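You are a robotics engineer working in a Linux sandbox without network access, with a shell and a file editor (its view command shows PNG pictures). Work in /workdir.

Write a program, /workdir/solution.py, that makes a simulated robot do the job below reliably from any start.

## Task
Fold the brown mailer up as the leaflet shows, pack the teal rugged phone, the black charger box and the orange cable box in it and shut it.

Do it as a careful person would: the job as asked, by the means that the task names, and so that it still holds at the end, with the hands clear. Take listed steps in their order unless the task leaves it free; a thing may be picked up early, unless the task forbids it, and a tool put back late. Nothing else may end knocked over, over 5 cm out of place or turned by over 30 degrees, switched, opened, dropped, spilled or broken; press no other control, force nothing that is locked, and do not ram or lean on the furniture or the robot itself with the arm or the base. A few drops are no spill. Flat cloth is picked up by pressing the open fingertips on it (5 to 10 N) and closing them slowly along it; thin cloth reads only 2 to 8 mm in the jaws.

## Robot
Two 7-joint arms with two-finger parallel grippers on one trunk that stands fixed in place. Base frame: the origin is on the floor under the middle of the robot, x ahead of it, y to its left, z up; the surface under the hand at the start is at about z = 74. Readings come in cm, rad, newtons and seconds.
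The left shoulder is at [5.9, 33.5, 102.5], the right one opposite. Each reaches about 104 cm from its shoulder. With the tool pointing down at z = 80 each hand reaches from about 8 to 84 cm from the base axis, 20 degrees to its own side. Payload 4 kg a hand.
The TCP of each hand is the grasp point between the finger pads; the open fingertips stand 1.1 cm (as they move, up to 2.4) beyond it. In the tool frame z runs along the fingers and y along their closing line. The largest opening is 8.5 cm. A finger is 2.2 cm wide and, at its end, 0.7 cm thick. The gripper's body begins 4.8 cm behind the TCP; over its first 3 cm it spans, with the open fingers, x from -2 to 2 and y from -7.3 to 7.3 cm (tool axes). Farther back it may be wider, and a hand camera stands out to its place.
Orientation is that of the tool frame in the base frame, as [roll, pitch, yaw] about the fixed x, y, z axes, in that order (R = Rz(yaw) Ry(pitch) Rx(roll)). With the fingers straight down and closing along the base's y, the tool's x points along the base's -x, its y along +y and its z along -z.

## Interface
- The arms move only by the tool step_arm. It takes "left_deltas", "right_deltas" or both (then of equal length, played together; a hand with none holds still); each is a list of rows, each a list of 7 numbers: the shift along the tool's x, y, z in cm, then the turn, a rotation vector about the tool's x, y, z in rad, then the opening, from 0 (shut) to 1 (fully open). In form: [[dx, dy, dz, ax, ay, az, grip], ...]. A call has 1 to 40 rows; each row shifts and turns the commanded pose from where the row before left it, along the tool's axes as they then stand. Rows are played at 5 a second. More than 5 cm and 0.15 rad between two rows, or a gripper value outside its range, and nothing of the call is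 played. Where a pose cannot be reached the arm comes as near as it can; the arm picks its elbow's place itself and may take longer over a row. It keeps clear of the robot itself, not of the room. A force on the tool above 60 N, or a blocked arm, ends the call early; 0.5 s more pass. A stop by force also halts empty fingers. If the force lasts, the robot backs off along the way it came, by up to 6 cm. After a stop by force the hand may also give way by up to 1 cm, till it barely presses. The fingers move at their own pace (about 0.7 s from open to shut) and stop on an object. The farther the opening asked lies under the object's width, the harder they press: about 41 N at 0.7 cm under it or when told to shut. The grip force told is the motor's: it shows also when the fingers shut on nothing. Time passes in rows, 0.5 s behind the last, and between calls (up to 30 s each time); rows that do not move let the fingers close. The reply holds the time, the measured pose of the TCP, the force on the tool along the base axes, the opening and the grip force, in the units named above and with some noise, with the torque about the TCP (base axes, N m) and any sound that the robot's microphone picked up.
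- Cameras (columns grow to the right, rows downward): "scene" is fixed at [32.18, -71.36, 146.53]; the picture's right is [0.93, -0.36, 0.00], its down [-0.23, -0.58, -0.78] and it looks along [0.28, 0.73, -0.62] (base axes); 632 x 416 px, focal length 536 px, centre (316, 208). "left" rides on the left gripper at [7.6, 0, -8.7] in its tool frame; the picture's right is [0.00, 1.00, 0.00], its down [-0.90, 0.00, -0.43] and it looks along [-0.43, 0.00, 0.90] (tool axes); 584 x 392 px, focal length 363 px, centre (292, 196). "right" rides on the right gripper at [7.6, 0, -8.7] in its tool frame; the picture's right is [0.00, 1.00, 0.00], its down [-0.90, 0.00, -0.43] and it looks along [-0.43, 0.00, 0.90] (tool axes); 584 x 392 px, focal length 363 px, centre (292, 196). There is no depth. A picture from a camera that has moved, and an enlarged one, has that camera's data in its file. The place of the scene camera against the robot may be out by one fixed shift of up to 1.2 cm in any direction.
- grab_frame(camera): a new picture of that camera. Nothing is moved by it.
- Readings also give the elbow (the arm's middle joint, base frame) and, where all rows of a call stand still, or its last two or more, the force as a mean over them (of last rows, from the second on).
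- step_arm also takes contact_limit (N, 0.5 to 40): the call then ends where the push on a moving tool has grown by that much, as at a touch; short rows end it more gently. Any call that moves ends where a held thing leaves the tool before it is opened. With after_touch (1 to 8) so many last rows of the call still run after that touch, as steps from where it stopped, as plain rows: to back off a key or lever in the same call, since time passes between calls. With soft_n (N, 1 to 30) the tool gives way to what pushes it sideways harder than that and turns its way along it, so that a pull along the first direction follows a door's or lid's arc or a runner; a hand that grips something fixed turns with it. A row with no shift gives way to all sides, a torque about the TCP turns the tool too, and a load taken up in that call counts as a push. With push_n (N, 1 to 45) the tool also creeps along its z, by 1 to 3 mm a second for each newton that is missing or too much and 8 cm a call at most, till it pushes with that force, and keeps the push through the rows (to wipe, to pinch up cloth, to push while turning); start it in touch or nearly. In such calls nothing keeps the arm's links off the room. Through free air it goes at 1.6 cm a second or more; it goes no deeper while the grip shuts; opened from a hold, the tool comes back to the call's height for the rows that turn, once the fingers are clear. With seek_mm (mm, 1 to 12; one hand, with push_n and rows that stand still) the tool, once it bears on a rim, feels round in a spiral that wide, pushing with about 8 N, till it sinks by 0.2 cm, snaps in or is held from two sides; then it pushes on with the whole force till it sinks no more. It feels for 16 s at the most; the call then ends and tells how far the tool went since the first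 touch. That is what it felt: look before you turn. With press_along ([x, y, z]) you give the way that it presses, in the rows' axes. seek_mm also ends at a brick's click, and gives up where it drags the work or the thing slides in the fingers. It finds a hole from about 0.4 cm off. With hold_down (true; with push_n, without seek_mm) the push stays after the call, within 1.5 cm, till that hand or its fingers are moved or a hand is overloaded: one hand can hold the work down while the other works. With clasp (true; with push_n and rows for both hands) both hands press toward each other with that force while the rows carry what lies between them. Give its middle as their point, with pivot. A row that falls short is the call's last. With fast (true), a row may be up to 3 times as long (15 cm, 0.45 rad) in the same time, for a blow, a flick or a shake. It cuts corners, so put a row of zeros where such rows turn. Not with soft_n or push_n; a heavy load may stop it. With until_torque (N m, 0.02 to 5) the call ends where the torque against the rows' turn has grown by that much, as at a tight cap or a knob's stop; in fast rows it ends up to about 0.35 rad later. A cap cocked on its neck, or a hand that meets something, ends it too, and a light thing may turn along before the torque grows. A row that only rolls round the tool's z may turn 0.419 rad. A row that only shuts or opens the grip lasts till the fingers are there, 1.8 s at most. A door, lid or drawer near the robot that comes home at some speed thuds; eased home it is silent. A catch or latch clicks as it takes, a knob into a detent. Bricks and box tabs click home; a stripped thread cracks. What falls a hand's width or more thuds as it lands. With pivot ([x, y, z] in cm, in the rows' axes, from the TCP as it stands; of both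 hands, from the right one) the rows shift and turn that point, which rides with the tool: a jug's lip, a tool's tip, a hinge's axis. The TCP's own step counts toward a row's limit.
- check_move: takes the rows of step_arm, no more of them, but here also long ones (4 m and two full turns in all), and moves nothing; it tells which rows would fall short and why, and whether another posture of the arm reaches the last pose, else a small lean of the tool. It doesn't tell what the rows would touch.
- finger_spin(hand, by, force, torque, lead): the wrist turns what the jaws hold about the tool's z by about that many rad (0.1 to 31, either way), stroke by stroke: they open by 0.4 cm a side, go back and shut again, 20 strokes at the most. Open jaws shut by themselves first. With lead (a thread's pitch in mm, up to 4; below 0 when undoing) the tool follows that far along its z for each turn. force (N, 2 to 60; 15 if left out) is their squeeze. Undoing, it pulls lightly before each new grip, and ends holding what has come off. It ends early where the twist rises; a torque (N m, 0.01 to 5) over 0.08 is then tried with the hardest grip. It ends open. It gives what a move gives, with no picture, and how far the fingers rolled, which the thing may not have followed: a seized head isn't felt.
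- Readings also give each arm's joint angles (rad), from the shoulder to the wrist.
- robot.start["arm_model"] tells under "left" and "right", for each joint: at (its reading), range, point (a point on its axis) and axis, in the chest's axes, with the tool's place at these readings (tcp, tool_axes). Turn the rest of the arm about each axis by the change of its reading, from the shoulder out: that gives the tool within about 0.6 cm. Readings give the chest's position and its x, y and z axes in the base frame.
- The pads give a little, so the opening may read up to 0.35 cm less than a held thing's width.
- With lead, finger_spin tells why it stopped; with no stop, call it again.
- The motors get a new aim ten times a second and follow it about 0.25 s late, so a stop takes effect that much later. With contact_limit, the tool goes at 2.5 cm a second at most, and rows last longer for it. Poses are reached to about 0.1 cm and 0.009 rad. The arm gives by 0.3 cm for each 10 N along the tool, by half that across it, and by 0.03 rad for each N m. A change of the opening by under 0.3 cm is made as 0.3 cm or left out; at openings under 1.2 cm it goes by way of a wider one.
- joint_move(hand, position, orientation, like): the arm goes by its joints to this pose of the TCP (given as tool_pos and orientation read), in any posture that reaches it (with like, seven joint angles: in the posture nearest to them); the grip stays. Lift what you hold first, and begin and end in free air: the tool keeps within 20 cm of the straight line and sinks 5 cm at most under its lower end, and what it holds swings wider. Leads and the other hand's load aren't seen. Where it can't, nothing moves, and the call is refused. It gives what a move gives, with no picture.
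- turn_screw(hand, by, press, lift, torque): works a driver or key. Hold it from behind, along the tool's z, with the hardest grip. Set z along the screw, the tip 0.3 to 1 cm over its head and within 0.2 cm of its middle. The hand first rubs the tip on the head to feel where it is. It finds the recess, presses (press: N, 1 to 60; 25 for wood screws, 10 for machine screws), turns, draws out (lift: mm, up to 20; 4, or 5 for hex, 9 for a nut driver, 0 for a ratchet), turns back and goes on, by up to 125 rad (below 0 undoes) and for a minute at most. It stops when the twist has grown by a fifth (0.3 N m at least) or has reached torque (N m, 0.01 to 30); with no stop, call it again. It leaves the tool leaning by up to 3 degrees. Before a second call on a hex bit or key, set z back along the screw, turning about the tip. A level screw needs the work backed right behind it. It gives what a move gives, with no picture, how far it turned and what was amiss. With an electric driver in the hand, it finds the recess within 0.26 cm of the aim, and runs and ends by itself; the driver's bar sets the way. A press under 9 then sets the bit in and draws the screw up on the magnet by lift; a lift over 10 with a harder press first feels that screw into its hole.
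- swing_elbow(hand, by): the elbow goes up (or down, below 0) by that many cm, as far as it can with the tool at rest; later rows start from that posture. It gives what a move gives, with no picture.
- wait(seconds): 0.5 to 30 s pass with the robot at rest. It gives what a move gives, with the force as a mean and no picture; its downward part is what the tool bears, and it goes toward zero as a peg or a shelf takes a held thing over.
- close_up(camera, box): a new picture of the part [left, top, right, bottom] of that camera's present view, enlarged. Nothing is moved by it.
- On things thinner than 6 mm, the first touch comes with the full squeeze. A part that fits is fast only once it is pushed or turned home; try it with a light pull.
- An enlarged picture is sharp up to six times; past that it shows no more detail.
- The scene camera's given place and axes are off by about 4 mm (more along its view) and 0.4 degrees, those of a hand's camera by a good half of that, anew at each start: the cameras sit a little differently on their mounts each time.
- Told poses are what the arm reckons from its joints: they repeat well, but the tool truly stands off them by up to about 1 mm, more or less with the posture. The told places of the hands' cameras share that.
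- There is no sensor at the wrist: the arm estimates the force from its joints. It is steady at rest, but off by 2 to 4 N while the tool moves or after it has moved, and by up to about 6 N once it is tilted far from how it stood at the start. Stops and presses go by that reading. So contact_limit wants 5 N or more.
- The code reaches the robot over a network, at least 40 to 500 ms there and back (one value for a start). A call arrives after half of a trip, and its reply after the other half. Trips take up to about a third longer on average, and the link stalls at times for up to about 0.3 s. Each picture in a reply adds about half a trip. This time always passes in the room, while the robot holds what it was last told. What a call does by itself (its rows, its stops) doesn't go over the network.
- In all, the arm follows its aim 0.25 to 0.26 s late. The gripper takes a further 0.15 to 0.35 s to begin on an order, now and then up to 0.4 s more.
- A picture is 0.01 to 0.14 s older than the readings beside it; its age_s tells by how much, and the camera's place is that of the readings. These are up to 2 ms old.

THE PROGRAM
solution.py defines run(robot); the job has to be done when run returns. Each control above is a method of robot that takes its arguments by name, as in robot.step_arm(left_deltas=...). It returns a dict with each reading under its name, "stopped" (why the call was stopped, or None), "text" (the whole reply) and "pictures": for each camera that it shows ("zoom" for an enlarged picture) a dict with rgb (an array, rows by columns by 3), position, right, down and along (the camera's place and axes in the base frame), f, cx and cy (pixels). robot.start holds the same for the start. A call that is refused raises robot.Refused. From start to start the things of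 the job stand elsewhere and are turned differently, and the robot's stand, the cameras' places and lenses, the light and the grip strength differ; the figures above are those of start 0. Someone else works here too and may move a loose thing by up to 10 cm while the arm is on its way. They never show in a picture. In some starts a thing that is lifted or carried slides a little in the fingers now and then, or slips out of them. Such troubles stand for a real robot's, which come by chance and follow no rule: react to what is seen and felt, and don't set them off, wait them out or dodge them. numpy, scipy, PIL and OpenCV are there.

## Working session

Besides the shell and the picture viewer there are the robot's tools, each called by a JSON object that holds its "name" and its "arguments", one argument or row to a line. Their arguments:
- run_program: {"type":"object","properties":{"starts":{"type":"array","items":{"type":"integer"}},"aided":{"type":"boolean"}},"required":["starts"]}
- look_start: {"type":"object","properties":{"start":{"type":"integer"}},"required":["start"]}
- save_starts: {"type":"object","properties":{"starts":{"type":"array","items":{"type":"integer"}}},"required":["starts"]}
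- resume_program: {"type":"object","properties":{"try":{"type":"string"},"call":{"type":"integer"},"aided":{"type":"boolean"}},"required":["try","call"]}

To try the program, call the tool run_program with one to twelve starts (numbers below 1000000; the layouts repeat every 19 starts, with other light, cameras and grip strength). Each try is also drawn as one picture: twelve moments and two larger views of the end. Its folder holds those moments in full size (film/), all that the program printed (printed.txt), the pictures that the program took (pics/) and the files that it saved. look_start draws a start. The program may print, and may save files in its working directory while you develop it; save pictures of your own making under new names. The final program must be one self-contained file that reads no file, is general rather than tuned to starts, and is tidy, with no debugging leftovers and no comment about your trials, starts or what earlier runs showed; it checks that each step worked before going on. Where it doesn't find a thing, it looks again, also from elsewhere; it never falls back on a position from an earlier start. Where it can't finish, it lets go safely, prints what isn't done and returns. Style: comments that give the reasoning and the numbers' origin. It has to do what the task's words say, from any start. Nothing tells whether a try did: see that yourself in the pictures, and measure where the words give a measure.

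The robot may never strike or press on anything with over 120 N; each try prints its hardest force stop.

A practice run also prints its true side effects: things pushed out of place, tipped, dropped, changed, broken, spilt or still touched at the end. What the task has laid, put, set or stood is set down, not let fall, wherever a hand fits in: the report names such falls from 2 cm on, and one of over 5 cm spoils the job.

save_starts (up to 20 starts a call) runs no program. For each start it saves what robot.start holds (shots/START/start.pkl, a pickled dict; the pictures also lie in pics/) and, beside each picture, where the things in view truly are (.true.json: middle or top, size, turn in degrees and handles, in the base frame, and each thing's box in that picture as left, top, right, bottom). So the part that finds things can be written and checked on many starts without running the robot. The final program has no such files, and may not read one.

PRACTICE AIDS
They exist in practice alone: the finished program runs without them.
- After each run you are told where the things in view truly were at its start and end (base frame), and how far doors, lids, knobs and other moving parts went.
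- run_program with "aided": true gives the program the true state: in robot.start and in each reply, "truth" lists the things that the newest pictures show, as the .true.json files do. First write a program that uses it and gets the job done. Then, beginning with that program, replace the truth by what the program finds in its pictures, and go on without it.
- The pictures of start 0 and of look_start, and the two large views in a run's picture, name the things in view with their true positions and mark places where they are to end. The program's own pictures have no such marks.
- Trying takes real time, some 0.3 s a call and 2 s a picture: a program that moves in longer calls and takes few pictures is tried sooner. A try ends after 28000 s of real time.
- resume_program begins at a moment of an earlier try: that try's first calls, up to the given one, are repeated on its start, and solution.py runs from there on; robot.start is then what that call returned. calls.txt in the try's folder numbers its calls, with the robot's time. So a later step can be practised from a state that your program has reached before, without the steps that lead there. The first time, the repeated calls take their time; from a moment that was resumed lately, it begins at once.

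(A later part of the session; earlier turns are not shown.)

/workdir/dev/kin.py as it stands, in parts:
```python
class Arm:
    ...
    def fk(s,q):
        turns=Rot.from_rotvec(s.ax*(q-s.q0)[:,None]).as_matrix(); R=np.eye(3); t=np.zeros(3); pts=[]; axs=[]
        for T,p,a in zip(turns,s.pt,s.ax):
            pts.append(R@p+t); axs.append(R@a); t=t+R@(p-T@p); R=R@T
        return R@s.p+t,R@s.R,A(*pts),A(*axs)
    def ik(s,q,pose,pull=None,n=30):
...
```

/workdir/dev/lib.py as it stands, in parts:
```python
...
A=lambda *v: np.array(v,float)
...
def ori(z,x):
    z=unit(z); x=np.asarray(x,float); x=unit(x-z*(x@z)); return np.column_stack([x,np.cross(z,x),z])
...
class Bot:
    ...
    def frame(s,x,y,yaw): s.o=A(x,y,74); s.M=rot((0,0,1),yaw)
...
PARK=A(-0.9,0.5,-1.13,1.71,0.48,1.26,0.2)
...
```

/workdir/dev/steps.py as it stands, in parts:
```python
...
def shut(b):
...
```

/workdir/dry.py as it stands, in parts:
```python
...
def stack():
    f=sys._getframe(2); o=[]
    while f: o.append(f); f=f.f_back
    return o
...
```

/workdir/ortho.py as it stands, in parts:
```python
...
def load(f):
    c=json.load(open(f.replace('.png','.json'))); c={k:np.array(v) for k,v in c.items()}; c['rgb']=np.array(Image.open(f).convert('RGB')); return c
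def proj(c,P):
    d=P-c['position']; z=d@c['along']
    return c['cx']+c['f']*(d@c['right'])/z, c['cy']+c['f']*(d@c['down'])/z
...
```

View /tmp/m.png

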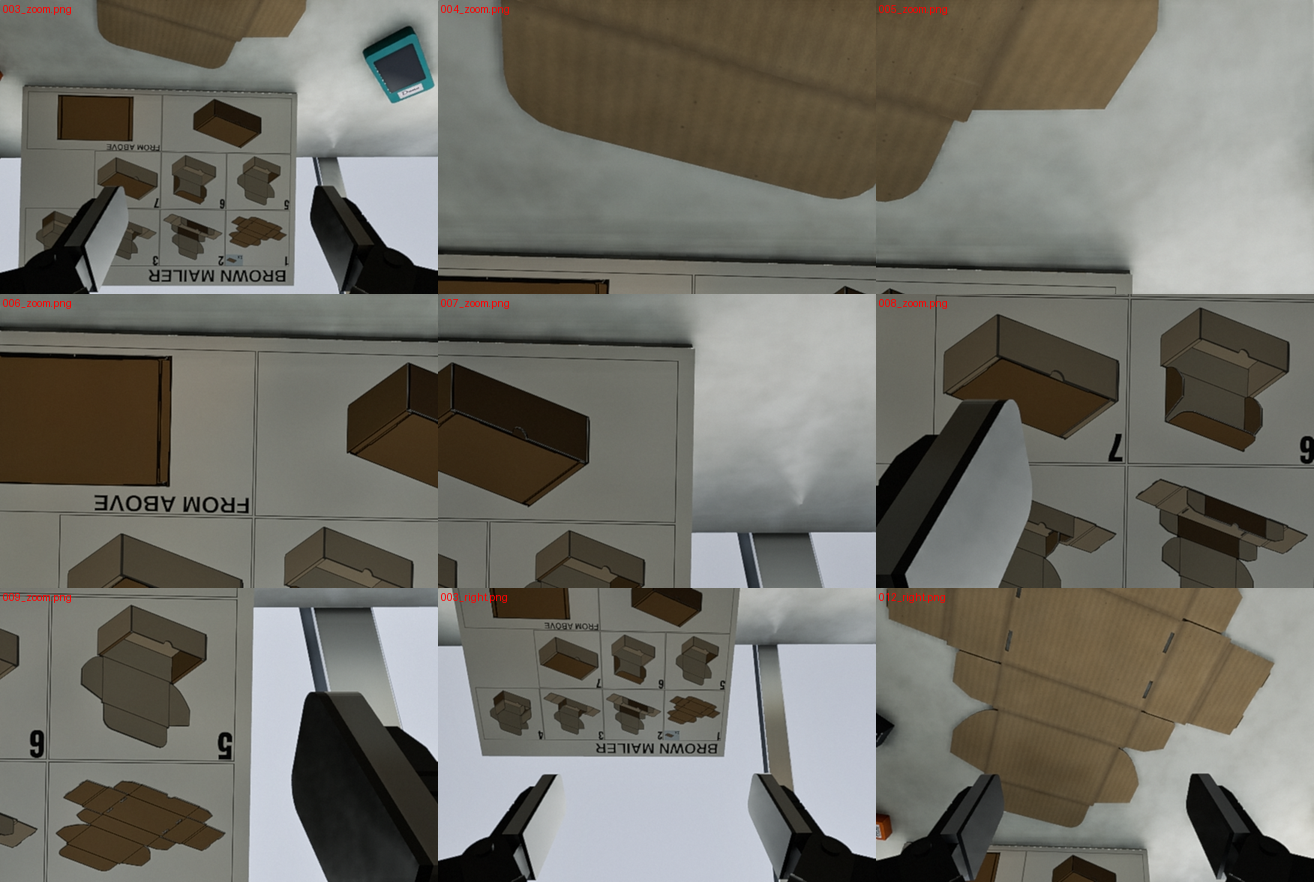

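```bash
cd /workdir && cat runs/034_start16/pics/293_zoom.json | tr -d ' \n'; echo; cat runs/034_start16/pics/000_scene.json | tr -d ' \n'; echo; python3 - <<'E'
import json,glob,pickle,numpy as np
from ortho import proj
np.set_printoptions(precision=2,suppress=True,linewidth=200)
for s in range(19):
    T={}
    for f in glob.glob(f'shots/{s}/pics/*.true.json'):
        for t in json.load(open(f)): T[t['name']]=t
    st=pickle.load(open(f'shots/{s}/start.pkl','rb')); o=f'{s:2d}'
    c={k:np.array(v) for k,v in st['pictures']['scene'].items()}; im=c['rgb'].astype(float)
    def samp(name,pts,z):
        t=T[name]; a=np.radians(t['yaw']); R=np.array([[np.cos(a),-np.sin(a)],[np.sin(a),np.cos(a)]])
        P=np.c_[np.array(pts)@R.T+t['centre'][:2],np.full(len(pts),z)]; u,v=proj(c,P); ok=(u>0)&(u<631)&(v>0)&(v<415)
        return np.median(im[v[ok].astype(int),u[ok].astype(int)],0)
    tab=samp('brown mailer',[(x*k,y) for k in(-1,1) for x,y in((19,9),(19,-9),(18,15),(13,26),(25,0),(17,20))],74)
    def f(x): w=x/tab; return '%4.2f %5.2f %5.2f'%(w.mean(),(w[0]-w[2])/w.sum(),(w[1]-(w[0]+w[2])/2)/w.sum())
    g=lambda a,b:[(x,y) for x in np.linspace(-a,a,5) for y in np.linspace(-b,b,5)]
    print(o,tab.astype(int),'card',f(samp('brown mailer',g(8,10),74.3)),'| teal',f(samp('teal rugged phone',[(k*2.65,y) for k in(-1,1) for y in range(-5,6)],75.5)),'| or',f(samp('orange cable box',g(1.6,3.3),75.8)),'| bk',f(samp('black charger box',g(1.7,2.7),76.6)))
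E
```

```text
{"position":[13.41,17.53,172.17],"right":[-0.6339,-0.7734,0.0],"down":[-0.7207,0.5906,-0.3631],"along":[0.2808,-0.2301,-0.9318],"f":1531.5,"cx":509.7,"cy":104.8,"age_s":0.081}
cat: runs/034_start16/pics/000_scene.json: No such file or directory
Traceback (most recent call last):
  File "<stdin>", line 7, in <module>
TypeError: string indices must be integers, not 'str'
```

```bash
cd /workdir && cat > shotlib.py <<'E'
import json,glob,pickle,numpy as np
np.set_printoptions(precision=2,suppress=True,linewidth=200)
def shot(s):
    T={}
    for f in glob.glob(f'shots/{s}/pics/*.true.json'):
        d=json.load(open(f)); d=d if isinstance(d,list) else d['things']
        for t in d: T[t['name']]=t
    return pickle.load(open(f'shots/{s}/start.pkl','rb')),T
E
python3 - <<'E'
from shotlib import *
from ortho import proj
for s in range(19):
    st,T=shot(s); o=f'{s:2d}'
    c={k:np.array(v) for k,v in st['pictures']['scene'].items()}; im=c['rgb'].astype(float)
    def samp(name,pts,z):
        t=T[name]; a=np.radians(t['yaw']); R=np.array([[np.cos(a),-np.sin(a)],[np.sin(a),np.cos(a)]])
        P=np.c_[np.array(pts)@R.T+t['centre'][:2],np.full(len(pts),z)]; u,v=proj(c,P); ok=(u>0)&(u<631)&(v>0)&(v<415)
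        return np.median(im[v[ok].astype(int),u[ok].astype(int)],0)
    tab=samp('brown mailer',[(x*k,y) for k in(-1,1) for x,y in((19,9),(19,-9),(18,15),(13,26),(25,0),(17,20))],74)
    def f(x): w=x/tab; return '%4.2f %5.2f %5.2f'%(w.mean(),(w[0]-w[2])/w.sum(),(w[1]-(w[0]+w[2])/2)/w.sum())
    g=lambda a,b:[(x,y) for x in np.linspace(-a,a,5) for y in np.linspace(-b,b,5)]
    print(o,tab.astype(int),'card',f(samp('brown mailer',g(8,10),74.3)),'| teal',f(samp('teal rugged phone',[(k*2.65,y) for k in(-1,1) for y in range(-5,6)],75.5)),'| or',f(samp('orange cable box',g(1.6,3.3),75.8)),'| bk',f(samp('black charger box',g(1.7,2.7),76.6)))
print(st.keys()); print({k:(v if k!='rgb' else (v.shape,v.dtype)) for k,v in st['pictures']['left'].items()})
E
```

```text
 0 [155 154 148] card 0.64  0.15  0.01 | teal 0.07 -0.28 -0.00 | or 0.65  0.33 -0.06 | bk 0.68 -0.01 -0.01
 1 [180 190 190] card 0.82  0.12  0.01 | teal 0.18 -0.43  0.15 | or 1.00  0.20  0.00 | bk 0.23 -0.05 -0.00
 2 [129 133 132] card 0.68  0.16  0.01 | teal 0.10 -0.03  0.01 | or 0.64  0.02  0.01 | bk 0.19 -0.03 -0.00
 3 [194 198 199] card 0.64  0.14  0.01 | teal 0.61 -0.19  0.07 | or 0.68  0.13 -0.07 | bk 0.28 -0.07 -0.01
 4 [173 177 163] card 0.63  0.15  0.01 | teal 0.85 -0.06  0.01 | or 1.19 -0.04 -0.01 | bk 1.13 -0.02 -0.01
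 5 [157 162 165] card 0.59  0.15  0.00 | teal 0.92 -0.07  0.03 | or 0.89  0.11 -0.05 | bk 0.21 -0.02 -0.02
 6 [170 185 188] card 0.68  0.13  0.01 | teal 1.08 -0.00 -0.00 | or 1.01  0.05 -0.02 | bk 0.84 -0.01  0.00
 7 [177 175 163] card 0.53  0.16  0.01 | teal 0.99 -0.01  0.00 | or 0.83  0.12 -0.02 | bk 0.63  0.02  0.01
 8 [170 175 179] card 0.63  0.14  0.01 | teal 0.25 -0.28  0.08 | or 0.53  0.41 -0.02 | bk 0.05 -0.17 -0.05
 9 [151 156 154] card 0.67  0.14  0.01 | teal 0.64 -0.18  0.05 | or 0.89  0.21 -0.04 | bk 0.29 -0.07 -0.02
10 [163 161 154] card 0.66  0.13  0.01 | teal 0.42 -0.10  0.02 | or 0.55  0.45 -0.04 | bk 0.34 -0.05 -0.00
11 [161 163 153] card 0.68  0.15  0.01 | teal 0.83 -0.13  0.04 | or 0.25 -0.03  0.01 | bk 0.79  0.00  0.01
12 [143 151 154] card 0.52  0.14  0.00 | teal 0.40 -0.42  0.12 | or 0.45  0.45 -0.05 | bk 0.42 -0.01 -0.00
13 [195 195 187] card 0.65  0.15  0.01 | teal 0.64 -0.23  0.08 | or 0.59  0.42 -0.05 | bk 0.08 -0.06 -0.01
14 [185 188 177] card 0.61  0.15  0.01 | teal 0.16 -0.48  0.22 | or 0.57  0.49 -0.05 | bk 0.06 -0.08  0.02
15 [174 167 155] card 0.57  0.15  0.01 | teal 0.44 -0.26  0.08 | or 0.63  0.21 -0.04 | bk 0.67 -0.03 -0.01
16 [169 172 174] card 0.68  0.14  0.01 | teal 0.91 -0.01  0.00 | or 0.52  0.40 -0.06 | bk 0.36 -0.07 -0.01
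17 [138 146 143] card 0.58  0.15  0.01 | teal 0.64 -0.14  0.04 | or 0.72  0.22 -0.05 | bk 0.42 -0.05 -0.01
18 [169 167 162] card 0.67  0.14  0.01 | teal 0.77 -0.04  0.00 | or 0.78  0.20 -0.02 | bk 0.65 -0.03 -0.01
dict_keys(['stopped', 'text', 't', 'left_tool_pos', 'left_orientation', 'left_ft_force', 'left_moment', 'left_gripper_width', 'left_finger_force', 'left_joint angles', 'left_elbow', 'right_tool_pos', 'right_orientation', 'right_ft_force', 'right_moment', 'right_gripper_width', 'right_finger_force', 'right_joint angles', 'right_elbow', 'chest position', 'chest axes', 'pictures', 'arm_model'])
{'position': array([ 44.2 ,  15.98, 112.29]), 'right': array([-0.,  1.,  0.]), 'down': array([0.9 , 0.  , 0.43]), 'along': array([ 0.43,  0.  , -0.9 ]), 'f': 363.3, 'cx': 292.0, 'cy': 196.0, 'age_s': 0.103, 'rgb': ((392, 584, 3), dtype('uint8'))}
```

```bash
mkdir -p /workdir/src && cd /workdir && cat > src/a_shapes.py <<'E'
"""Fold the brown mailer up, pack the phone and the two small boxes in it, and shut it.

Lengths are in cm, angles in degrees, forces in N. Most moves are written in the mailer's own
frame: origin on the table under the middle of its floor, X to the right, Y towards the lid, Z up.
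A side is -1 (left) or +1 (right). The mailer's place and the angles of its creases are found by
fitting a hinged model of the blank to its outline in the pictures.
"""
from typing import NamedTuple

import cv2
import numpy as np
from scipy.optimize import least_squares
from scipy.spatial.transform import Rotation

TABLE = 74.0
LEFT, RIGHT = -1, 1
NAME = {LEFT: 'left', RIGHT: 'right'}
X, Y, Z = np.eye(3)


class Snag(Exception):
    """A move or a step did not go as planned; the step may be tried again."""


class GiveUp(Exception):
    """The job can't be finished."""


def vec(*values):
    return np.array(values, float)


def unit(v):
    return np.asarray(v, float) / np.linalg.norm(v)


def turn(axis, degrees):
    return cv2.Rodrigues(np.radians(degrees) * np.asarray(axis, float))[0]


def wrap(angle, about=0.0):
    """The same angle, within half a turn of `about`."""
    return about + (angle - about + 180) % 360 - 180


def ramp(value, zero, one):
    return np.clip((value - zero) / (one - zero), 0, 1)


# ---------------------------------------------------------------------------- the things' shapes

# The blank's measures, taken from pictures of it lying flat. Creases lie in the card's mid-plane.
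CARD = 0.3
FLOOR_X, FLOOR_Y = 9.83, 5.91        # half the floor, to its creases
OUTER, TOP, INNER = 6.31, 0.66, 5.95  # the three strips of a side wall
FRONT, BACK, LID, FLAP = 6.15, 6.3, 11.44, 5.55
EAR_X, EAR = 9.48, 5.32              # an ear's crease and its length
WING_X = 8.7                         # a lid wing's crease


class Panel(NamedTuple):
    name: str
    parent: str
    crease: tuple   # a point of its crease, on the flat blank
    outward: tuple  # the way it extends from there
    outline: list   # convex, on the flat blank


def rectangle(x0, x1, y0, y1):
    return [(x0, y0), (x1, y0), (x1, y1), (x0, y1)]


def mailer_panels():
    lid, flap = FLOOR_Y + BACK, FLOOR_Y + BACK + LID
    top, inner = FLOOR_X + OUTER, FLOOR_X + OUTER + TOP
    end, tip = inner + INNER, flap + FLAP
    half_flap = [(8.1, flap), (8.1, tip - 2.0), (7.55, tip - 0.55), (6.1, tip)]
    panels = [
        Panel('floor', '', (0, 0), (0, 1), rectangle(-FLOOR_X, FLOOR_X, -FLOOR_Y, FLOOR_Y)),
        Panel('front', 'floor', (0, -FLOOR_Y), (0, -1), rectangle(-EAR_X, EAR_X, -FLOOR_Y - FRONT, -FLOOR_Y)),
        Panel('back', 'floor', (0, FLOOR_Y), (0, 1), rectangle(-EAR_X, EAR_X, FLOOR_Y, lid)),
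        Panel('lid', 'back', (0, lid), (0, 1), rectangle(-WING_X, WING_X, lid, flap)),
        Panel('flap', 'lid', (0, flap), (0, 1), half_flap + [(-x, y) for x, y in half_flap[::-1]])]
    ear = [(EAR_X, 6.1), (14.8, 6.1), (14.8, 10.3), (12.4, 11.75), (EAR_X, 11.8)]
    wing = [(WING_X, 12.3), (10.7, 12.75), (12.4, 13.85), (13.5, 15.45), (13.9, 17.3), (13.9, 21.1), (WING_X, 22.85)]
    strip = [(inner, -5.55), (end, -5.3), (end + 0.15, -4), (end + 0.15, 4), (end, 5.3), (inner, 5.55)]
    for s, side in NAME.items():
        for name, parent, x, f, outline in (
                ('outer', 'floor', FLOOR_X, 1, rectangle(FLOOR_X, top, -6, 6)),
                ('top', f'{side} outer', top, 1, rectangle(top, inner, -5.55, 5.55)),
                ('inner', f'{side} top', inner, 1, strip),
                ('front ear', 'front', EAR_X, -1, ear), ('back ear', 'back', EAR_X, 1, ear),
                ('wing', 'lid', WING_X, 1, wing)):
            panels.append(Panel(f'{side} {name}', parent, (s * x, 0), (s, 0), [(s * u, f * v) for u, v in outline]))
    return panels


class Shape:
    """Slabs joined by creases. A state is a dict: x, y, z (over the table), yaw and the creases' angles."""

    def __init__(self, colour, panels, thickness):
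        self.colour, self.panels = colour, panels
        self.corners, edges = [], []
        for i, panel in enumerate(panels):
            faces = [np.array([(*corner, z) for corner in panel.outline], float) for z in (0, thickness)]
            self.corners.append(np.vstack(faces))
            for face in faces:
                for a, b in zip(face, np.roll(face, -1, 0)):
                    n = int(np.linalg.norm(b - a) / 0.6)
                    edges += [(i, *(a + (b - a) * (k + 0.5) / n), *unit(b - a)) for k in range(n)]
        edges = np.array(edges)
        self.owner, self.edge_points, self.edge_ways = edges[:, 0].astype(int), edges[:, 1:4], edges[:, 4:]

    def placed(self, state):
        """Each panel's rotation and shift from the flat blank into the base frame."""
        frames = {'': (turn(Z, state['yaw']), vec(state['x'], state['y'], TABLE + state.get('z', 0)))}
        for panel in self.panels:
            R, t = frames[panel.parent]
            fold = turn((panel.outward[1], -panel.outward[0], 0), state.get(panel.name, 0))
            crease = vec(*panel.crease, CARD / 2)
            frames[panel.name] = R @ fold, t + R @ (crease - fold @ crease)
        return [np.array(part) for part in zip(*list(frames.values())[1:])]

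    def solids(self, state):
        return [corners @ R.T + t for corners, R, t in zip(self.corners, *self.placed(state))]

    def edges(self, state, along=0.0):
        """Points spread over all edges, moved `along` them."""
        R, t = self.placed(state)
        return np.einsum('nij,nj->ni', R[self.owner], self.edge_points + along * self.edge_ways) + t[self.owner]


class Item(Shape):
    def __init__(self, name, colour, width, length, height):
        outline = rectangle(-width / 2, width / 2, -length / 2, length / 2)
        super().__init__(colour, [Panel('body', '', (0, 0), (0, 1), outline)], height)
        self.name, self.width, self.length, self.height = name, width, length, height


MAILER = Shape('brown', mailer_panels(), CARD)
PHONE = Item('teal rugged phone', 'teal', 5.8, 12.8, 1.6)
CHARGER = Item('black charger box', 'black', 4.2, 6.2, 2.6)
CABLE = Item('orange cable box', 'orange', 4.0, 7.5, 1.8)

E
cat > src/b_vision.py <<'E'

# ------------------------------------------------------------------------------------- pictures

def tool_pose(read, hand):
    return vec(*read[f'{hand}_tool_pos']), Rotation.from_euler('xyz', read[f'{hand}_orientation']).as_matrix()


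def robot_balls(read):
    """Balls (x, y, z, radius) that cover both arms, to tell which pixels the robot hides."""
    balls = []
    for s, hand in NAME.items():
        p, R = tool_pose(read, hand)
        half = read[f'{hand}_gripper_width'] / 2
        tool = [(0, k * (half + y), z, r) for k in (-1, 1)
                for y, z, r in ((0.4, 1.3, 1.5), (0.4, -0.3, 1.5), (1.5, -2.5, 2.4))]
        tool += [(0, k * 4.3, -6, 3.4) for k in (-1, 1)] + [(0, 0, -z, 5) for z in range(10, 31, 4)]
        tool += [(7.6, 0, -8.7, 2.6), (4.5, 0, -17, 5.5), (-4.5, 0, -13.5, 3.8)]
        balls += [(*(p + R @ ball[:3]), ball[3]) for ball in tool]
        # The wrist lies 30.9 cm behind the TCP; the links are about 9 cm thick.
        joints = [vec(5.9, -33.5 * s, 102.5), vec(*read[f'{hand}_elbow']), p - 30.9 * R[:, 2]]
        balls += [(*q, 6.5) for a, b in zip(joints, joints[1:]) for q in np.linspace(a, b, 10)]
    return np.array(balls)


class View:
    """One picture, sorted into colours, with the camera's place."""

    def __init__(self, camera, picture, read, error):
        self.camera, self.error = camera, error
        self.position = np.asarray(picture['position'], float)
        self.axes = np.array([picture[k] for k in ('right', 'down', 'along')], float)
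        self.f, self.centre = picture['f'], vec(picture['cx'], picture['cy']) - 0.5
        rgb = np.asarray(picture['rgb'], np.float32)
        self.size = rgb.shape[1::-1]
        v, u = np.mgrid[2:self.size[1]:4, 2:self.size[0]:4]
        rays = np.dstack([u - self.centre[0], v - self.centre[1], np.full(u.shape, self.f)]) @ self.axes
        rays /= np.linalg.norm(rays, axis=2, keepdims=True)
        balls = robot_balls(read)
        offsets = balls[:, :3] - self.position
        tangents = (offsets ** 2).sum(1) - balls[:, 3] ** 2
        hidden = (rays @ offsets[tangents > 0].T > np.sqrt(tangents[tangents > 0])).any(2)
        self.open = cv2.resize(np.float32(~hidden), self.size, interpolation=cv2.INTER_NEAREST)

        # The grey table is the white reference, which takes out the light and the colour cast.
        spots = self.position + rays * ((TABLE - self.position[2]) / np.minimum(rays[..., 2:], -1e-3))
        sample = rgb[v, u]
        grey = (np.ptp(sample, axis=2) < 0.2 * sample.max(2)) & (sample.max(2) > 50)
        table = grey & ~hidden & (abs(spots[..., 0] - 53) < 17) & (abs(spots[..., 1]) < 45)
        white = np.median(sample[table if table.sum() > 100 else grey], axis=0) if grey.any() else vec(160, 160, 160)
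        rgb = rgb / np.float32(white)
        self.light = rgb.mean(2)
        # Warmth reads 0 on the table, 0.14 on the card, 0.45 on orange and -0.4 on teal, in sun
        # or shade. The 0.1 keeps the grain of black pixels from passing for a colour.
        warmth = (rgb[..., 0] - rgb[..., 2]) / (rgb.sum(2) + 0.1)
        self.colours = {
            'brown': ramp(warmth, 0.03, 0.11), 'orange': ramp(warmth, 0.22, 0.34), 'teal': ramp(warmth, -0.08, -0.2),
            'black': ramp(self.light, 0.5, 0.25) * ramp(abs(warmth), 0.2, 0.12),
            'table': ramp(self.light, 0.35, 0.5) * ramp(abs(warmth), 0.08, 0.04)}

    def project(self, points, error=None):
        """Pixels and depths. An error holds the camera's shift and turn in its own axes."""
        error = self.error if error is None else error
        d = ((points - self.position) @ self.axes.T - error[:3]) @ cv2.Rodrigues(np.radians(error[3:6]))[0]
        depth = np.maximum(d[..., 2], 1.0)
        return self.centre + self.f * d[..., :2] / depth[..., None], depth

    def at(self, image, pixels):
        """The image's values at these pixels; 0 beyond its border."""
        flat = np.float32(pixels).reshape(-1, 1, 2)
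        parts = [cv2.remap(image, flat[i:i + 30000], None, cv2.INTER_LINEAR) for i in range(0, len(flat), 30000)]
        return np.concatenate(parts).reshape(pixels.shape[:-1])

    def silhouette(self, solids, scale=1.0):
        image = np.zeros((int(self.size[1] * scale), int(self.size[0] * scale)), np.uint8)
        for solid in solids:
            pixels = np.clip((self.project(solid)[0] + 0.5) * scale - 0.5, -4000, 4000)
            cv2.fillConvexPoly(image, cv2.convexHull(np.int32(pixels * 16)), 1, shift=4)
        return image

    def outline(self, shape, state, reach):
        """Pair the model's outline with the colour edges within `reach` cm of it.

        Returns the edge points' numbers, their outward normals and the pixels found, and how
        many points were in plain view."""
        pixels, depth = self.project(shape.edges(state))
        way = self.project(shape.edges(state, 0.05))[0] - pixels
        normal = way[:, ::-1] * (1, -1) / (np.linalg.norm(way, axis=1, keepdims=True) + 1e-9)
        drawn = np.float32(self.silhouette(shape.solids(state), 2))

        def covered(step):
            return self.at(drawn, (pixels + step * normal) * 2 + 0.5) > 0.5

        normal[covered(2)] *= -1
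        seen = np.minimum(self.at(self.open, pixels - 4 * normal), self.at(self.open, pixels + 4 * normal)) > 0.9
        keep = np.flatnonzero(seen & covered(-2) & ~covered(0.8) & ~covered(3) & ~covered(6))
        if len(keep) < 5:
            return keep[:0], normal[:0], pixels[:0], 0
        span = max(3.0, reach * self.f / np.median(depth[keep]))
        steps = np.arange(-span - 2, span + 2, 0.5)
        line = pixels[keep, None] + steps[:, None] * normal[keep, None]
        # Look for a drop from the colour (2 px inside) to none (2 px outside); prefer near ones.
        drop = cv2.filter2D(self.at(self.colours[shape.colour], line), -1, vec(1, 1, 1, 1, 0, -1, -1, -1, -1)[None] / 4)
        drop *= cv2.erode(self.at(self.open, line), np.ones((1, 9), np.uint8))
        best = (drop - 0.2 * (steps / span) ** 2).argmax(1)
        rows = np.flatnonzero(drop[np.arange(len(keep)), best] > 0.45)
        return keep[rows], normal[keep[rows]], line[rows, best[rows]], len(keep)


# -------------------------------------------------------------------------------------- fitting

# How far the cameras may be off (shift, turn), as the robot's description gives it, and how far
# blur may move a colour edge outward or inward.
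CAMERA_SPREAD = {'scene': vec(0.9, 0.9, 1.0, 0.4, 0.4, 0.4, 0.08), 'left': vec(*[0.25] * 6, 0.08),
                 'right': vec(*[0.25] * 6, 0.08)}


def fit(views, shape, start, creases=(), reaches=(1.5, 0.7, 0.35), calibrate=False):
    """Refine a state on the outline in all views. With `calibrate`, the cameras' errors too.

    Returns the state and the share of the visible outline that agrees with it."""
    keys = ['x', 'y', 'yaw', *creases]
    cameras = {view.camera: view.error for view in views} if calibrate else {}
    prior = np.concatenate([[start.get(k, 0) for k in keys], np.zeros(7 * len(cameras))])
    spread = np.concatenate([[3, 3, 15], [8] * len(creases), *[CAMERA_SPREAD[c] for c in cameras]])
    values = np.concatenate([prior[:len(keys)], *cameras.values()])

    def state_of(values):
        return {**start, **dict(zip(keys, values))}

    def misses(values):
        points = shape.edges(state_of(values))
        errors = dict(zip(cameras, values[len(keys):].reshape(-1, 7)))
        result = []
        for view, (index, normal, found, _) in zip(views, pairs):
            error = errors.get(view.camera, view.error)
            pixels, depth = view.project(points[index], error)
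            result.append(((pixels - found) * normal).sum(1) * depth / view.f + error[6])
        return np.concatenate(result)

    def residuals(values):
        # Cauchy loss, so that false edges pull little. Neighbouring points share their errors,
        # so each is trusted to 0.25 cm only, though they scatter by less than 0.1.
        miss = misses(values) / scale
        return np.concatenate([np.sign(miss) * np.sqrt(np.log1p(miss ** 2)) * scale / 0.25, (values - prior) / spread])

    for reach in reaches:
        pairs = [view.outline(shape, state_of(values), reach) for view in views]
        scale = reach / 3
        values = least_squares(residuals, values, method='lm', x_scale=spread, max_nfev=12 * len(values)).x
        for error, new in zip(cameras.values(), values[len(keys):].reshape(-1, 7)):
            error[:] = new
    return state_of(values), (abs(misses(values)) < 0.25).sum() / max(40, sum(pair[3] for pair in pairs))


def best_match(views, shape, states):
    """The state whose silhouette covers the most of the colour and the least of anything else."""
    scores = np.zeros(len(states))
    gains = [cv2.resize((2 * view.colours[shape.colour] - 1) * view.open, None, fx=0.5, fy=0.5,
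                        interpolation=cv2.INTER_AREA) for view in views]
    for i, state in enumerate(states):
        solids = shape.solids(state)
        for view, gain in zip(views, gains):
            pixel = view.project(solids[0][0])[1] / view.f
            scores[i] += (view.silhouette(solids, 0.5) * gain).sum() * pixel ** 2
    return states[int(scores.argmax())]


def plan_view(views, colour, xs, ys, height):
    """A map of the colour on a level plane, the mean of the views that see each spot, and their number."""
    spots = np.dstack([*np.meshgrid(xs, ys), np.full((len(ys), len(xs)), TABLE + height)])
    total, count = np.zeros((2, len(ys), len(xs)), np.float32)
    for view in views:
        pixels = view.project(spots)[0]
        seen = view.at(view.open, pixels)
        total += seen * view.at(view.light if colour == 'light' else view.colours[colour], pixels)
        count += seen
    return total / np.maximum(count, 1e-3), count


def search_mailer(views, state):
    """The place within reach where the mailer, folded as in `state`, lies most fully on brown."""
    solids = MAILER.solids({**state, 'x': 0, 'y': 0, 'yaw': 0})
    points = np.vstack([0.85 * s[:len(s) // 2] + 0.15 * s.mean(0) for s in solids] + [s.mean(0) for s in solids])

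    def best(xs, ys, yaws):
        shifts = np.stack([*np.meshgrid(xs, ys), np.zeros((len(ys), len(xs)))], -1).reshape(-1, 1, 3)
        scores = []
        for yaw in yaws:
            spots = points @ turn(Z, yaw).T + shifts
            scores.append(sum(view.at(gain, view.project(spots)[0]).sum(1) for view, gain in zip(views, gains)))
        i, j = np.unravel_index(np.argmax(scores), np.shape(scores))
        return shifts[j, 0, 0], shifts[j, 0, 1], yaws[i]

    gains = [(view.colours['brown'] - 0.6) * view.open for view in views]
    x, y, yaw = best(np.arange(24, 72, 2.5), np.arange(-28, 29, 2.5), np.arange(-180, 180, 8))
    near = np.linspace(-1, 1, 9)
    x, y, yaw = best(x + 3 * near, y + 3 * near, yaw + 10 * near)
    return {**state, 'x': x, 'y': y, 'yaw': yaw}


def search_item(views, item, edge):
    """The place on the table that has the item's colour over its footprint and bare table round it."""
    xs, ys = np.arange(edge - 4, 92, 0.5), np.arange(-62, 62, 0.5)
    colour, count = plan_view(views, item.colour, xs, ys, 0.7 * item.height)
    table = plan_view(views, 'table', xs, ys, 0.3 * item.height)[0] + plan_view(views, 'brown', xs, ys, CARD)[0]
    foreign = np.float32(ramp(table, 0.6, 0.2) * (count > 0.5))
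    grid = np.stack(np.meshgrid(*[np.arange(-10, 10.1, 0.5)] * 2), -1)
    best = (-1, None)
    for yaw in range(0, 180, 10):
        beyond = (abs(grid @ turn(Z, yaw)[:2, :2]) - (item.width / 2, item.length / 2)).max(-1)
        # The phone is teal only round its screen, so the rim counts for all of them.
        rim, ring = np.float32((beyond < 0) & (beyond > -1)), np.float32((beyond > 1.5) & (beyond < 3))
        score = cv2.filter2D(colour, -1, rim / rim.sum()) - cv2.filter2D(np.maximum(foreign, colour), -1, ring / ring.sum())
        j, i = np.unravel_index(score.argmax(), score.shape)
        if score[j, i] > best[0]:
            best = (score[j, i], {'x': xs[i], 'y': ys[j], 'yaw': yaw})
    return best


def find_table_edge(views, x_inside):
    """The table's near edge as (x at y = 0, slope in degrees): the first long step from light to
    dark on the way from `x_inside` towards the robot."""
    xs, ys = np.arange(8, x_inside, 0.25), np.arange(-40, 40, 1.0)
    light, count = plan_view(views, 'light', xs, ys, 0)
    light[count < 0.5] = np.nan
    step = np.nan_to_num(light[:, 4:] - light[:, :-4])
    slopes = np.arange(-6, 6.1, 0.5)
    scores = np.array([np.median([np.roll(row, int(round(y * np.tan(np.radians(slope)) / 0.25)))
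                                  for y, row in zip(ys, step)], axis=0) for slope in slopes])
    strong = np.flatnonzero(scores.max(0) > 0.1)
    if not len(strong):
        return None
    scores[:, :max(0, strong[-1] - 8)] = 0
    k, i = np.unravel_index(cv2.blur(scores, (3, 3)).argmax(), scores.shape)
    return xs[i + 2], slopes[k]

E
cat > tv.py <<'E'
import sys,time
from shotlib import *
exec(open('src/a_shapes.py').read()); exec(open('src/b_vision.py').read())
for s in map(int,sys.argv[1:]):
    st,T=shot(s); err={c:np.zeros(7) for c in CAMERA_SPREAD}; t0=time.time()
    V=[View(c,st['pictures'][c],st,err[c]) for c in err]; t1=time.time()
    a=search_mailer(V,{}); t2=time.time(); m=T['brown mailer']; tr=vec(*m['centre'][:2],m['yaw'])
    e=lambda a:vec(a['x']-tr[0],a['y']-tr[1],wrap(a['yaw']-tr[2]))
    b,q=fit(V,MAILER,a,reaches=(3,2,1.2,.7,.35),calibrate=True); t3=time.time()
    ed=find_table_edge(V,b['x']-5); o=''
    for it in(PHONE,CHARGER,CABLE):
        sc,c=search_item(V,it,ed[0] if ed else 20); c,qq=fit(V,it,c); t=T[it.name]
        o+=f" | {sc:.2f} {qq:.2f} {vec(c['x']-t['centre'][0],c['y']-t['centre'][1],wrap(2*(c['yaw']-t['yaw']))/2).round(1)}"
    print(s,e(a).round(0),e(b).round(2),f'{q:.2f}',ed and np.round(ed,1),o,np.diff([t0,t1,t2,t3,time.time()]).round(1) if s==0 else '')
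E
python3 tv.py $(seq 0 18)
```

```text
0 [   7.    4. -126.] [   5.52    1.23 -128.57] 0.11 [33.8  0.5]  | 0.62 0.45 [-29.9 -73.6 -46.2] | 0.52 0.50 [-2.4 -2.6  0.9] | 0.66 0.45 [-2.5 -2.   1.6] [0.1 0.4 1.2 0.4]
1 [ 0. -0.  0.] [ 0.06 -0.06  0.28] 0.85 [35.8  0. ]  | 0.82 0.93 [-0.1 -0.2  0.1] | 0.60 0.38 [18.9 86.7 82.6] | 0.45 0.36 [ 0.1  0.  -0.5] 
2 [  6.  -7. 113.] [  6.62  -4.31 110.57] 0.13 [22.8 -1. ]  | 0.46 0.24 [  3.9 -83.7 -21.4] | 0.57 0.52 [-0.   0.5 -1. ] | 0.60 0.72 [ 0.5 -0.5  2.4] 
3 [  6.  -4. 130.] [  5.4   -1.64 129.07] 0.17 None  | 0.54 0.45 [-0.9  1.3  0. ] | 0.79 0.20 [-10.5  64.7 -41.2] | 0.60 0.78 [-0.1 -0.2  0.2] 
4 [-1. -0. -0.] [-0.02 -0.2   0.38] 0.92 None  | 0.83 0.79 [ 0.  -0.5  0.1] | 0.80 0.85 [ 0.  -0.   0.3] | 0.34 0.90 [ 0.1 -0.1  0. ] 
5 [ -4.   8. -97.] [ -2.54   7.49 -98.4 ] 0.12 [36.  0.]  | 0.59 0.24 [-28.7 -85.6   6. ] | 0.76 0.25 [-11.    1.2 -34.6] | 0.57 0.44 [ 0.4 -0.3 -0.4] 
6 [   4.    4. -128.] [   3.23    1.83 -122.26] 0.21 None  | 0.82 0.54 [-0.2 -0.3  0.3] | 0.71 0.35 [-29.2   8.5 -76.4] | 0.52 0.62 [ 0.2  0.3 -1.1] 
7 [   3.    8. -122.] [   2.3    10.16 -112.98] 0.12 [25.8  0.5]  | 0.69 0.75 [ 0.   0.1 -0.2] | 0.84 0.70 [-0.  -0.7 -0.7] | 0.39 0.25 [-0.3 -1.  -0. ] 
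8 [   5.    5. -130.] [   3.7     2.89 -126.35] 0.20 None  | 0.81 0.74 [ 0.  -0.1 -1.8] | 0.64 0.73 [-0.2 -0.2 -1. ] | 0.68 0.68 [-0.2 -0.2 -0.6] 
9 [  6.  -6. 128.] [  5.06  -3.92 131.19] 0.09 None  | 0.80 0.77 [ 0.  -0.4 -0. ] | 0.74 0.47 [ 7.6 58.6 62.9] | 0.43 0.47 [0.4 0.  0.3] 
10 [-0.  1. -2.] [ 0.27 -0.01 -0.08] 0.92 None  | 0.74 0.93 [ 0.3 -0.1  0.1] | 0.63 0.20 [-43.   -4.8  38.8] | 0.78 1.00 [ 0.1  0.2 -0.7] 
11 [   8.    4. -122.] [   7.51    4.71 -114.81] 0.10 None  | 0.90 0.55 [-0.1  0.2 -1.6] | 0.67 0.43 [-1.   2.4 -4.4] | 0.62 1.00 [-0.1  0.2 -0.5] 
12 [ -9.   0. 119.] [ -9.08   0.87 114.33] 0.10 [30.5  0. ]  | 0.69 0.15 [  4.6 -84.9  49. ] | 0.62 0.39 [ -1.3  -0.  -87.8] | 0.68 0.86 [-0.1  0.8 -1.2] 
13 [ 0.  0. -1.] [-0.13 -0.09 -0.39] 0.92 [20.5  0. ]  | 0.83 0.89 [-0.2 -0.2  0.7] | 0.80 0.85 [-0.2  0.1 -0.2] | 0.69 0.95 [-0.2 -0.1 -0.4] 
14 [0. 0. 0.] [-0.19  0.07  0.14] 0.94 [30.5  0. ]  | 0.42 0.20 [ 17.2 -83.7  83.7] | 0.84 0.68 [-0.2  0.1 -0.7] | 0.66 0.84 [-0.3  0.1  0.7] 
15 [   5.    7. -100.] [  5.32   5.66 -98.81] 0.14 [35.5 -0.5]  | 0.74 0.58 [-0.5 -0.1 -0.3] | 0.78 0.69 [-0.  -0.3 -0. ] | 0.71 0.63 [-0.  -0.3  0.2] 
16 [  4.  -7. 116.] [  4.02  -7.15 113.31] 0.09 [25.5  0. ]  | 0.78 0.85 [-0.3 -0.2  0.6] | 0.70 0.58 [ -9.2  51.7 -22.8] | 0.81 0.57 [-0.1  0.8  2.1] 
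17 [  8.  -4. 104.] [ 10.41  -1.36 105.79] 0.12 [26.2  0.5]  | 0.49 0.41 [-13.6 -71.2  63. ] | 0.54 0.53 [-0.3 -0.1  0.5] | 0.51 0.50 [ 0.2 -0.1 -0.4] 
18 [   4.    7. -126.] [   4.4     7.95 -128.52] 0.12 [26.5  0. ]  | 0.47 0.22 [-24.3 -73.6  33.9] | 0.76 0.20 [-39.9  17.8   4. ] | 0.64 0.27 [38.4 38.8 56.9] 
```

```bash
cd /workdir && python3 - <<'E'
import pickle
exec(open('dev/lib.py').read()); exec(open('dev/kin.py').read())
st=pickle.load(open('shots/16/start.pkl','rb'))
for h,s in(('left',-1),('right',1)):
    a=Arm(st,h)
    for x in(40,48,56):
        pose=(A(x,-s*30,100),ori((0,s*.53,-1),(0,-s,0)))
        q,e=a.ik(PARK,pose,n=60); print(h,x,q,round(e,4),a.fk(q)[2][3])
    print('start',a.q0)
a=Arm(st,'right'); pose=(A(48,-30,100),ori((0,.53,-1),(0,-1,0)))
for q1 in(-1.4,-1,-.6,-.2,.2,.6):
    for q2 in (.5,.8):
        q,e=a.ik(A(q1,q2,-.8,1.7,.48,1.26,.2),pose,n=60); print(q,round(e,4),a.fk(q)[2][3])
E
```

```text
left 40 [-0.9   0.29 -0.72  1.88 -0.31  1.16 -1.23] 0.0005 [ 12.74  42.64 142.9 ]
left 48 [-0.72  0.46 -0.65  1.65 -0.23  1.18 -1.37] 0.0009 [ 19.39  45.55 140.36]
left 56 [-0.57  0.62 -0.6   1.37 -0.16  1.27 -1.46] 0.0 [ 26.11  46.59 136.87]
start [-0.35  0.54 -0.92  1.56  0.45  1.26  2.5 ]
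right 40 [-0.9   0.29 -0.72  1.88 -0.31  1.16 -1.23] 0.0005 [ 12.75 -42.63 142.9 ]
right 48 [-0.72  0.46 -0.65  1.65 -0.23  1.18 -1.37] 0.0009 [ 19.39 -45.53 140.36]
right 56 [-0.57  0.62 -0.6   1.37 -0.16  1.27 -1.46] 0.0 [ 26.11 -46.58 136.87]
start [-0.17  0.57 -0.83  1.41  0.42  1.35  2.47]
[-0.72  0.46 -0.67  1.65 -0.22  1.18 -1.38] 0.0 [ 19.38 -45.72 140.3 ]
[-0.73  0.47 -0.68  1.65 -0.21  1.18 -1.38] 0.0005 [ 19.35 -45.95 140.24]
[-0.65  0.44 -0.55  1.65 -0.28  1.2  -1.32] 0.0005 [ 19.55 -44.09 140.75]
[-0.66  0.44 -0.57  1.65 -0.27  1.19 -1.33] 0.0005 [ 19.52 -44.39 140.68]
[-0.57  0.42 -0.43  1.65 -0.33  1.21 -1.27] 0.0003 [ 19.78 -42.59 141.08]
[-0.59  0.42 -0.46  1.65 -0.32  1.21 -1.28] 0.0004 [ 19.71 -42.96 141.01]
[-0.49  0.4  -0.31  1.65 -0.38  1.23 -1.22] 0.0002 [ 20.03 -41.13 141.32]
[-0.52  0.41 -0.35  1.65 -0.36  1.22 -1.24] 0.0003 [ 19.94 -41.64 141.24]
[-0.41  0.39 -0.19  1.66 -0.43  1.25 -1.18] 0.0001 [ 20.32 -39.75 141.48]
[-0.45  0.39 -0.25  1.66 -0.4   1.24 -1.2 ] 0.0004 [ 20.16 -40.47 141.4 ]
[-0.56  1.65 -2.65  1.61  1.27  2.04  3.05] 0.4806 [ 40.71 -56.66  99.66]
[-0.56  1.65 -2.65  1.61  1.27  2.04  3.05] 0.4806 [ 40.71 -56.66  99.66]
```

```bash
cd /workdir && cat > src/c_motion.py <<'E'

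# --------------------------------------------------------------------------------------- motion

OPENING = 8.5
# Joint angles, the same for both arms, with the elbow up and every joint far from its limits.
EASY_POSTURE = [-0.72, 0.46, -0.65, 1.65, -0.23, 1.18, -1.37]


def tip_reach(grip):
    """How far the fingertips stand beyond the TCP: they swing on 5.75 cm links, from 1.1 open to 2.4 shut."""
    return np.sqrt(5.75 ** 2 - (grip * OPENING / 2 - 0.57) ** 2) - 3.3


def aim(fingers, camera):
    """Tool axes with the fingers along one direction and the camera's side towards the other."""
    z = unit(fingers)
    x = unit(camera - z * (z @ camera))
    return np.column_stack([x, np.cross(z, x), z])


class Pose(NamedTuple):
    p: np.ndarray
    R: np.ndarray
    grip: float

    def shifted(self, by):
        return self._replace(p=self.p + by)

    def drawn_back(self, distance):
        return self.shifted(-distance * self.R[:, 2])


class Frame:
    """A thing's own axes, for writing poses in."""

    def __init__(self, state):
        self.origin, self.R = vec(state['x'], state['y'], TABLE), turn(Z, state['yaw'])

    def tip(self, point, R, grip=0.0):
        """The pose with the middle of the fingertips at `point`."""
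        return Pose(self.origin + self.R @ (point - R[:, 2] * tip_reach(grip)), self.R @ R, grip)

    def pad(self, point, R, grip, side):
        """The pose with the lower edge of one pad at `point`: that of the finger towards `side`."""
        return self.tip(point - R[:, 1] * np.sign(R[:, 1] @ side) * grip * OPENING / 2, R, grip)

    def local(self, point):
        return self.R.T @ (point - self.origin)


class Crease:
    """A crease through `point`; unbent, its panel runs along `flat` and its inner face looks along `inner`."""

    def __init__(self, point, flat, inner=Z):
        self.point, self.flat, self.inner = np.asarray(point, float), np.asarray(flat, float), inner

    def along(self, angle):
        return self.flat * np.cos(np.radians(angle)) + self.inner * np.sin(np.radians(angle))

    def normal(self, angle):
        return self.along(angle + 90)

    def at(self, angle, radius, out=CARD / 2):
        """A point on the panel's outer face, or `out` from its mid-plane."""
        return self.point + radius * self.along(angle) - out * self.normal(angle)

    def next(self, angle, length):
        """The crease at the panel's far end."""
        return Crease(self.at(angle, length, 0), self.along(angle), self.normal(angle))


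class Link:
    """The robot, with its latest readings and what its microphone has heard."""

    def __init__(self, robot):
        self.robot, self.read, self.heard = robot, robot.start, ''

    def call(self, control, **arguments):
        try:
            reply = getattr(self.robot, control)(**arguments)
        except self.robot.Refused as refusal:
            raise Snag(f'{control} was refused: {refusal}')
        if 'left_tool_pos' in reply:
            self.read = reply
        self.heard += reply.get('heard') or ''
        return reply


class Hand:
    def __init__(self, link, side):
        self.link, self.side, self.name = link, side, NAME[side]
        self.pose = Pose(*tool_pose(link.read, self.name), min(1.0, self.width / OPENING))

    @property
    def width(self):
        return self.link.read[f'{self.name}_gripper_width']

    @property
    def tip(self):
        p, R = tool_pose(self.link.read, self.name)
        return p + R[:, 2] * tip_reach(min(1.0, self.width / OPENING))

    def sync(self):
        """Take the measured pose as the commanded one; exact only where nothing presses on the tool."""
        self.pose = Pose(*tool_pose(self.link.read, self.name), self.pose.grip)

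    def play(self, poses, **options):
        """One call, a row for each pose."""
        rows = []
        for a, b in zip([self.pose, *poses], poses):
            rows.append([*a.R.T @ (b.p - a.p), *Rotation.from_matrix(a.R.T @ b.R).as_rotvec(), b.grip])
        reply = self.link.call('step_arm', **{f'{self.name}_deltas': np.array(rows).tolist()}, **options)
        self.pose = poses[-1]
        if reply['stopped'] or 'push_n' in options:
            self.sync()
        return reply['stopped']

    def move(self, *goals, step=4.5, hold=0.0, **options):
        """Go through the poses on straight lines, `step` cm a row at most, and stay `hold` seconds.

        Returns whether a contact_limit ended the move."""
        poses = []
        for a, b in zip([self.pose, *goals], goals):
            spin = Rotation.from_matrix(a.R.T @ b.R).as_rotvec()
            n = int(max(np.linalg.norm(b.p - a.p) / step, np.linalg.norm(spin) / 0.14) - 1e-6) + 1
            poses += [Pose(a.p + (b.p - a.p) * t, a.R @ Rotation.from_rotvec(spin * t).as_matrix(), b.grip)
                      for t in np.arange(1, n + 1) / n]
        poses += poses[-1:] * round(5 * hold)
        for _ in range(len(poses) // 40 + 4):
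            rows, poses = poses[:40], poses[40:]
            stopped = self.play(rows, **options)
            if stopped and 'left the tool' in stopped:
                # Card that brushes both pads counts as held. Go on from the nearest row.
                nearest = int(np.argmin([np.linalg.norm(row.p - self.pose.p) for row in rows]))
                poses = rows[nearest:] + poses
            elif stopped and 'contact_limit' in options:
                return True
            elif stopped:
                raise Snag(f'the {self.name} hand was stopped: {stopped}')
            if not poses:
                break
        # The arm gives about 1 cm under the hardest push used here.
        if np.linalg.norm(tool_pose(self.link.read, self.name)[0] - goals[-1].p) > 2.0:
            self.sync()
            raise Snag(f'the {self.name} hand fell short')
        return False

    def travel(self, *goals):
        """Like move, for long turns: the wrist rolls the way that never points the camera at
        the shoulder, where the last joint has its stop."""
        poses = []
        for a, b in zip([self.pose, *goals], goals):
            (lean_a, heading_a), (lean_b, heading_b) = self.attitude(a), self.attitude(b)
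            n = int((abs(heading_b - heading_a) + np.degrees(np.linalg.norm(lean_b - lean_a))) / 7.5
                    + np.linalg.norm(b.p - a.p) / 6) + 1
            for t in np.arange(1, n + 1) / n:
                upright = aim(-Z, turn(Z, heading_a + t * (heading_b - heading_a)) @ X)
                lean = Rotation.from_rotvec(lean_a + t * (lean_b - lean_a)).as_matrix()
                poses.append(Pose(a.p + t * (b.p - a.p), lean @ upright, b.grip))
        self.move(*poses, step=4.9)

    def away(self, point):
        """The heading from the shoulder to a point."""
        return np.degrees(np.arctan2(point[1] + 33.5 * self.side, point[0] - 5.9))

    def attitude(self, pose):
        """The tool's lean from straight down, and the camera's heading with that lean taken out."""
        axis = np.cross(-Z, pose.R[:, 2])
        lean = axis / (np.linalg.norm(axis) + 1e-12) * np.arctan2(np.linalg.norm(axis), -pose.R[2, 2])
        x = Rotation.from_rotvec(-lean).apply(pose.R[:, 0])
        return lean, wrap(np.degrees(np.arctan2(x[1], x[0])), self.away(pose.p))

    def grip(self, grip, hold=0.6):
        self.move(self.pose._replace(grip=grip), hold=hold)

    def lower(self, depth, limit=6.0, step=0.25):
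        """Go down gently until something is touched; tell whether it was."""
        return self.move(self.pose.shifted(-depth * Z), step=step, contact_limit=limit)

    def press(self, force, seconds=0.6, along=-Z, **options):
        stopped = self.play([self.pose] * round(5 * seconds), push_n=force,
                            press_along=(self.pose.R.T @ along).tolist(), **options)
        if stopped:
            raise Snag(f'the {self.name} hand was stopped: {stopped}')

    def jump(self, pose):
        """Go by the joints into the easy posture: rows let the elbow and wrist drift, this resets them."""
        self.link.call('joint_move', hand=self.name, position=pose.p.tolist(),
                       orientation=Rotation.from_matrix(pose.R).as_euler('xyz').tolist(), like=EASY_POSTURE)
        self.sync()

E
grep -h -i "stopped\|short\|reach" runs/0[123]*/printed.txt | cut -c1-220 | sed 's/[0-9.]\+/N/g' | sort | uniq -c | sort -rn | head; python3 - <<'E'
import json
import collections
c=collections.Counter()
import glob
for f in glob.glob('runs/*/log.jsonl')+['log.jsonl']:
    for l in open(f):
        n,k,r=json.loads(l); c[(str(r.get('stopped'))[:110],'contact_limit' in k)]+=1
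print(*c.most_common(12),sep='\n')
E
```

```text
     35    NOTE N ['right hand out of reach, approached as far as the arm can: row N (row N: joint N, N at its end (N is at the shoulder); short by N cm and N rad)']
      3    NOTE N ['stopped in row N (left hand): the held thing left the tool; the commanded pose is now the measured one']
      2    NOTE N ['right hand out of reach, approached as far as the arm can: row N (row N: the arm would meet the other arm; short by N cm and N rad)']
      2    NOTE N ['left hand out of reach, approached as far as the arm can: row N (row N: joint N, N at its end (N is at the shoulder); short by N cm and N rad)']
      2    NOTE N ['hardest press of base, trunk or arm so far: N N', 'stopped in row N (right hand): the held thing left the tool; the commanded pose is now the measured one']
      1    NOTE N ['stops so far: N, the hardest at N N', 'stopped in row N (left hand): the force on the tool passed its limit at N N (the readings are from after the stop); the commanded pose is now the mea']
      1    NOTE N ['stopped in row N (right hand): the held thing left the tool; the commanded pose is now the measured one']
      1    NOTE N ['stopped in row N (right hand): the force on the tool passed its limit at N N (the readings are from after the stop); the commanded pose is now the m']
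      1    NOTE N ['right hand out of reach, approached as far as the arm can: row N (row N: joint N, N at its end (N is at the shoulder); short by N cm and N rad']
      1    NOTE N ['right hand out of reach, approached as far as the arm can: row N (row N: joint N at its end (N is at the shoulder); short by N cm and N rad)']
(('None', False), 938)
(('None', True), 25)
(('stopped in row 5 (left hand): the force on the tool changed by as much as was asked; the commanded pose now li', True), 3)
(('stopped in row 7 (right hand): the force on the tool changed by as much as was asked; the commanded pose now l', True), 2)
(('stopped in row 3 (right hand): the held thing left the tool; the commanded pose is now the measured one', False), 1)
(('stopped in row 4 (left hand): the force on the tool changed by as much as was asked; the commanded pose now li', True), 1)
(('stopped in row 13 (right hand): the force on the tool changed by as much as was asked; the commanded pose now ', True), 1)
(('stopped in row 1 (right hand): the held thing left the tool; the commanded pose is now the measured one', False), 1)
(('stopped in row 2 (right hand): the force on the tool passed its limit at 64 N (the readings are from after the', False), 1)
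(('stopped in row 12 (right hand): the held thing left the tool; the commanded pose is now the measured one', False), 1)
(('stopped in row 3 (right hand): the force on the tool changed by as much as was asked; the commanded pose now l', True), 1)
(('stopped in row 14 (right hand): the force on the tool changed by as much as was asked; the commanded pose now ', True), 1)
```

```bash
cd /workdir && python3 - <<'E'
import json,glob
for f in glob.glob('runs/*/log.jsonl')+['log.jsonl']:
    for l in open(f):
        n,k,r=json.loads(l)
        if r.get('stopped') and 'contact_limit' in k: print(r['stopped'][28:])
E
ls runs/034_start16
```

```text
: the force on the tool changed by as much as was asked; the commanded pose now lies on the row's line, as far along as the tool got
: the force on the tool changed by as much as was asked; the commanded pose now lies on the row's line, as far along as the tool got
): the force on the tool changed by as much as was asked; the commanded pose now lies on the row's line, as far along as the tool got
): the force on the tool changed by as much as was asked; the commanded pose now lies on the row's line, as far along as the tool got
: the force on the tool changed by as much as was asked; the commanded pose now lies on the row's line, as far along as the tool got
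d): the force on the tool changed by as much as was asked; the commanded pose now lies on the row's line, as far along as the tool got
): the force on the tool changed by as much as was asked; the commanded pose now lies on the row's line, as far along as the tool got
: the force on the tool changed by as much as was asked; the commanded pose now lies on the row's line, as far along as the tool got
d): the force on the tool changed by as much as was asked; the commanded pose now lies on the row's line, as far along as the tool got
calls.txt
film
film.png
log.jsonl
pics
printed.txt
solution.py
```

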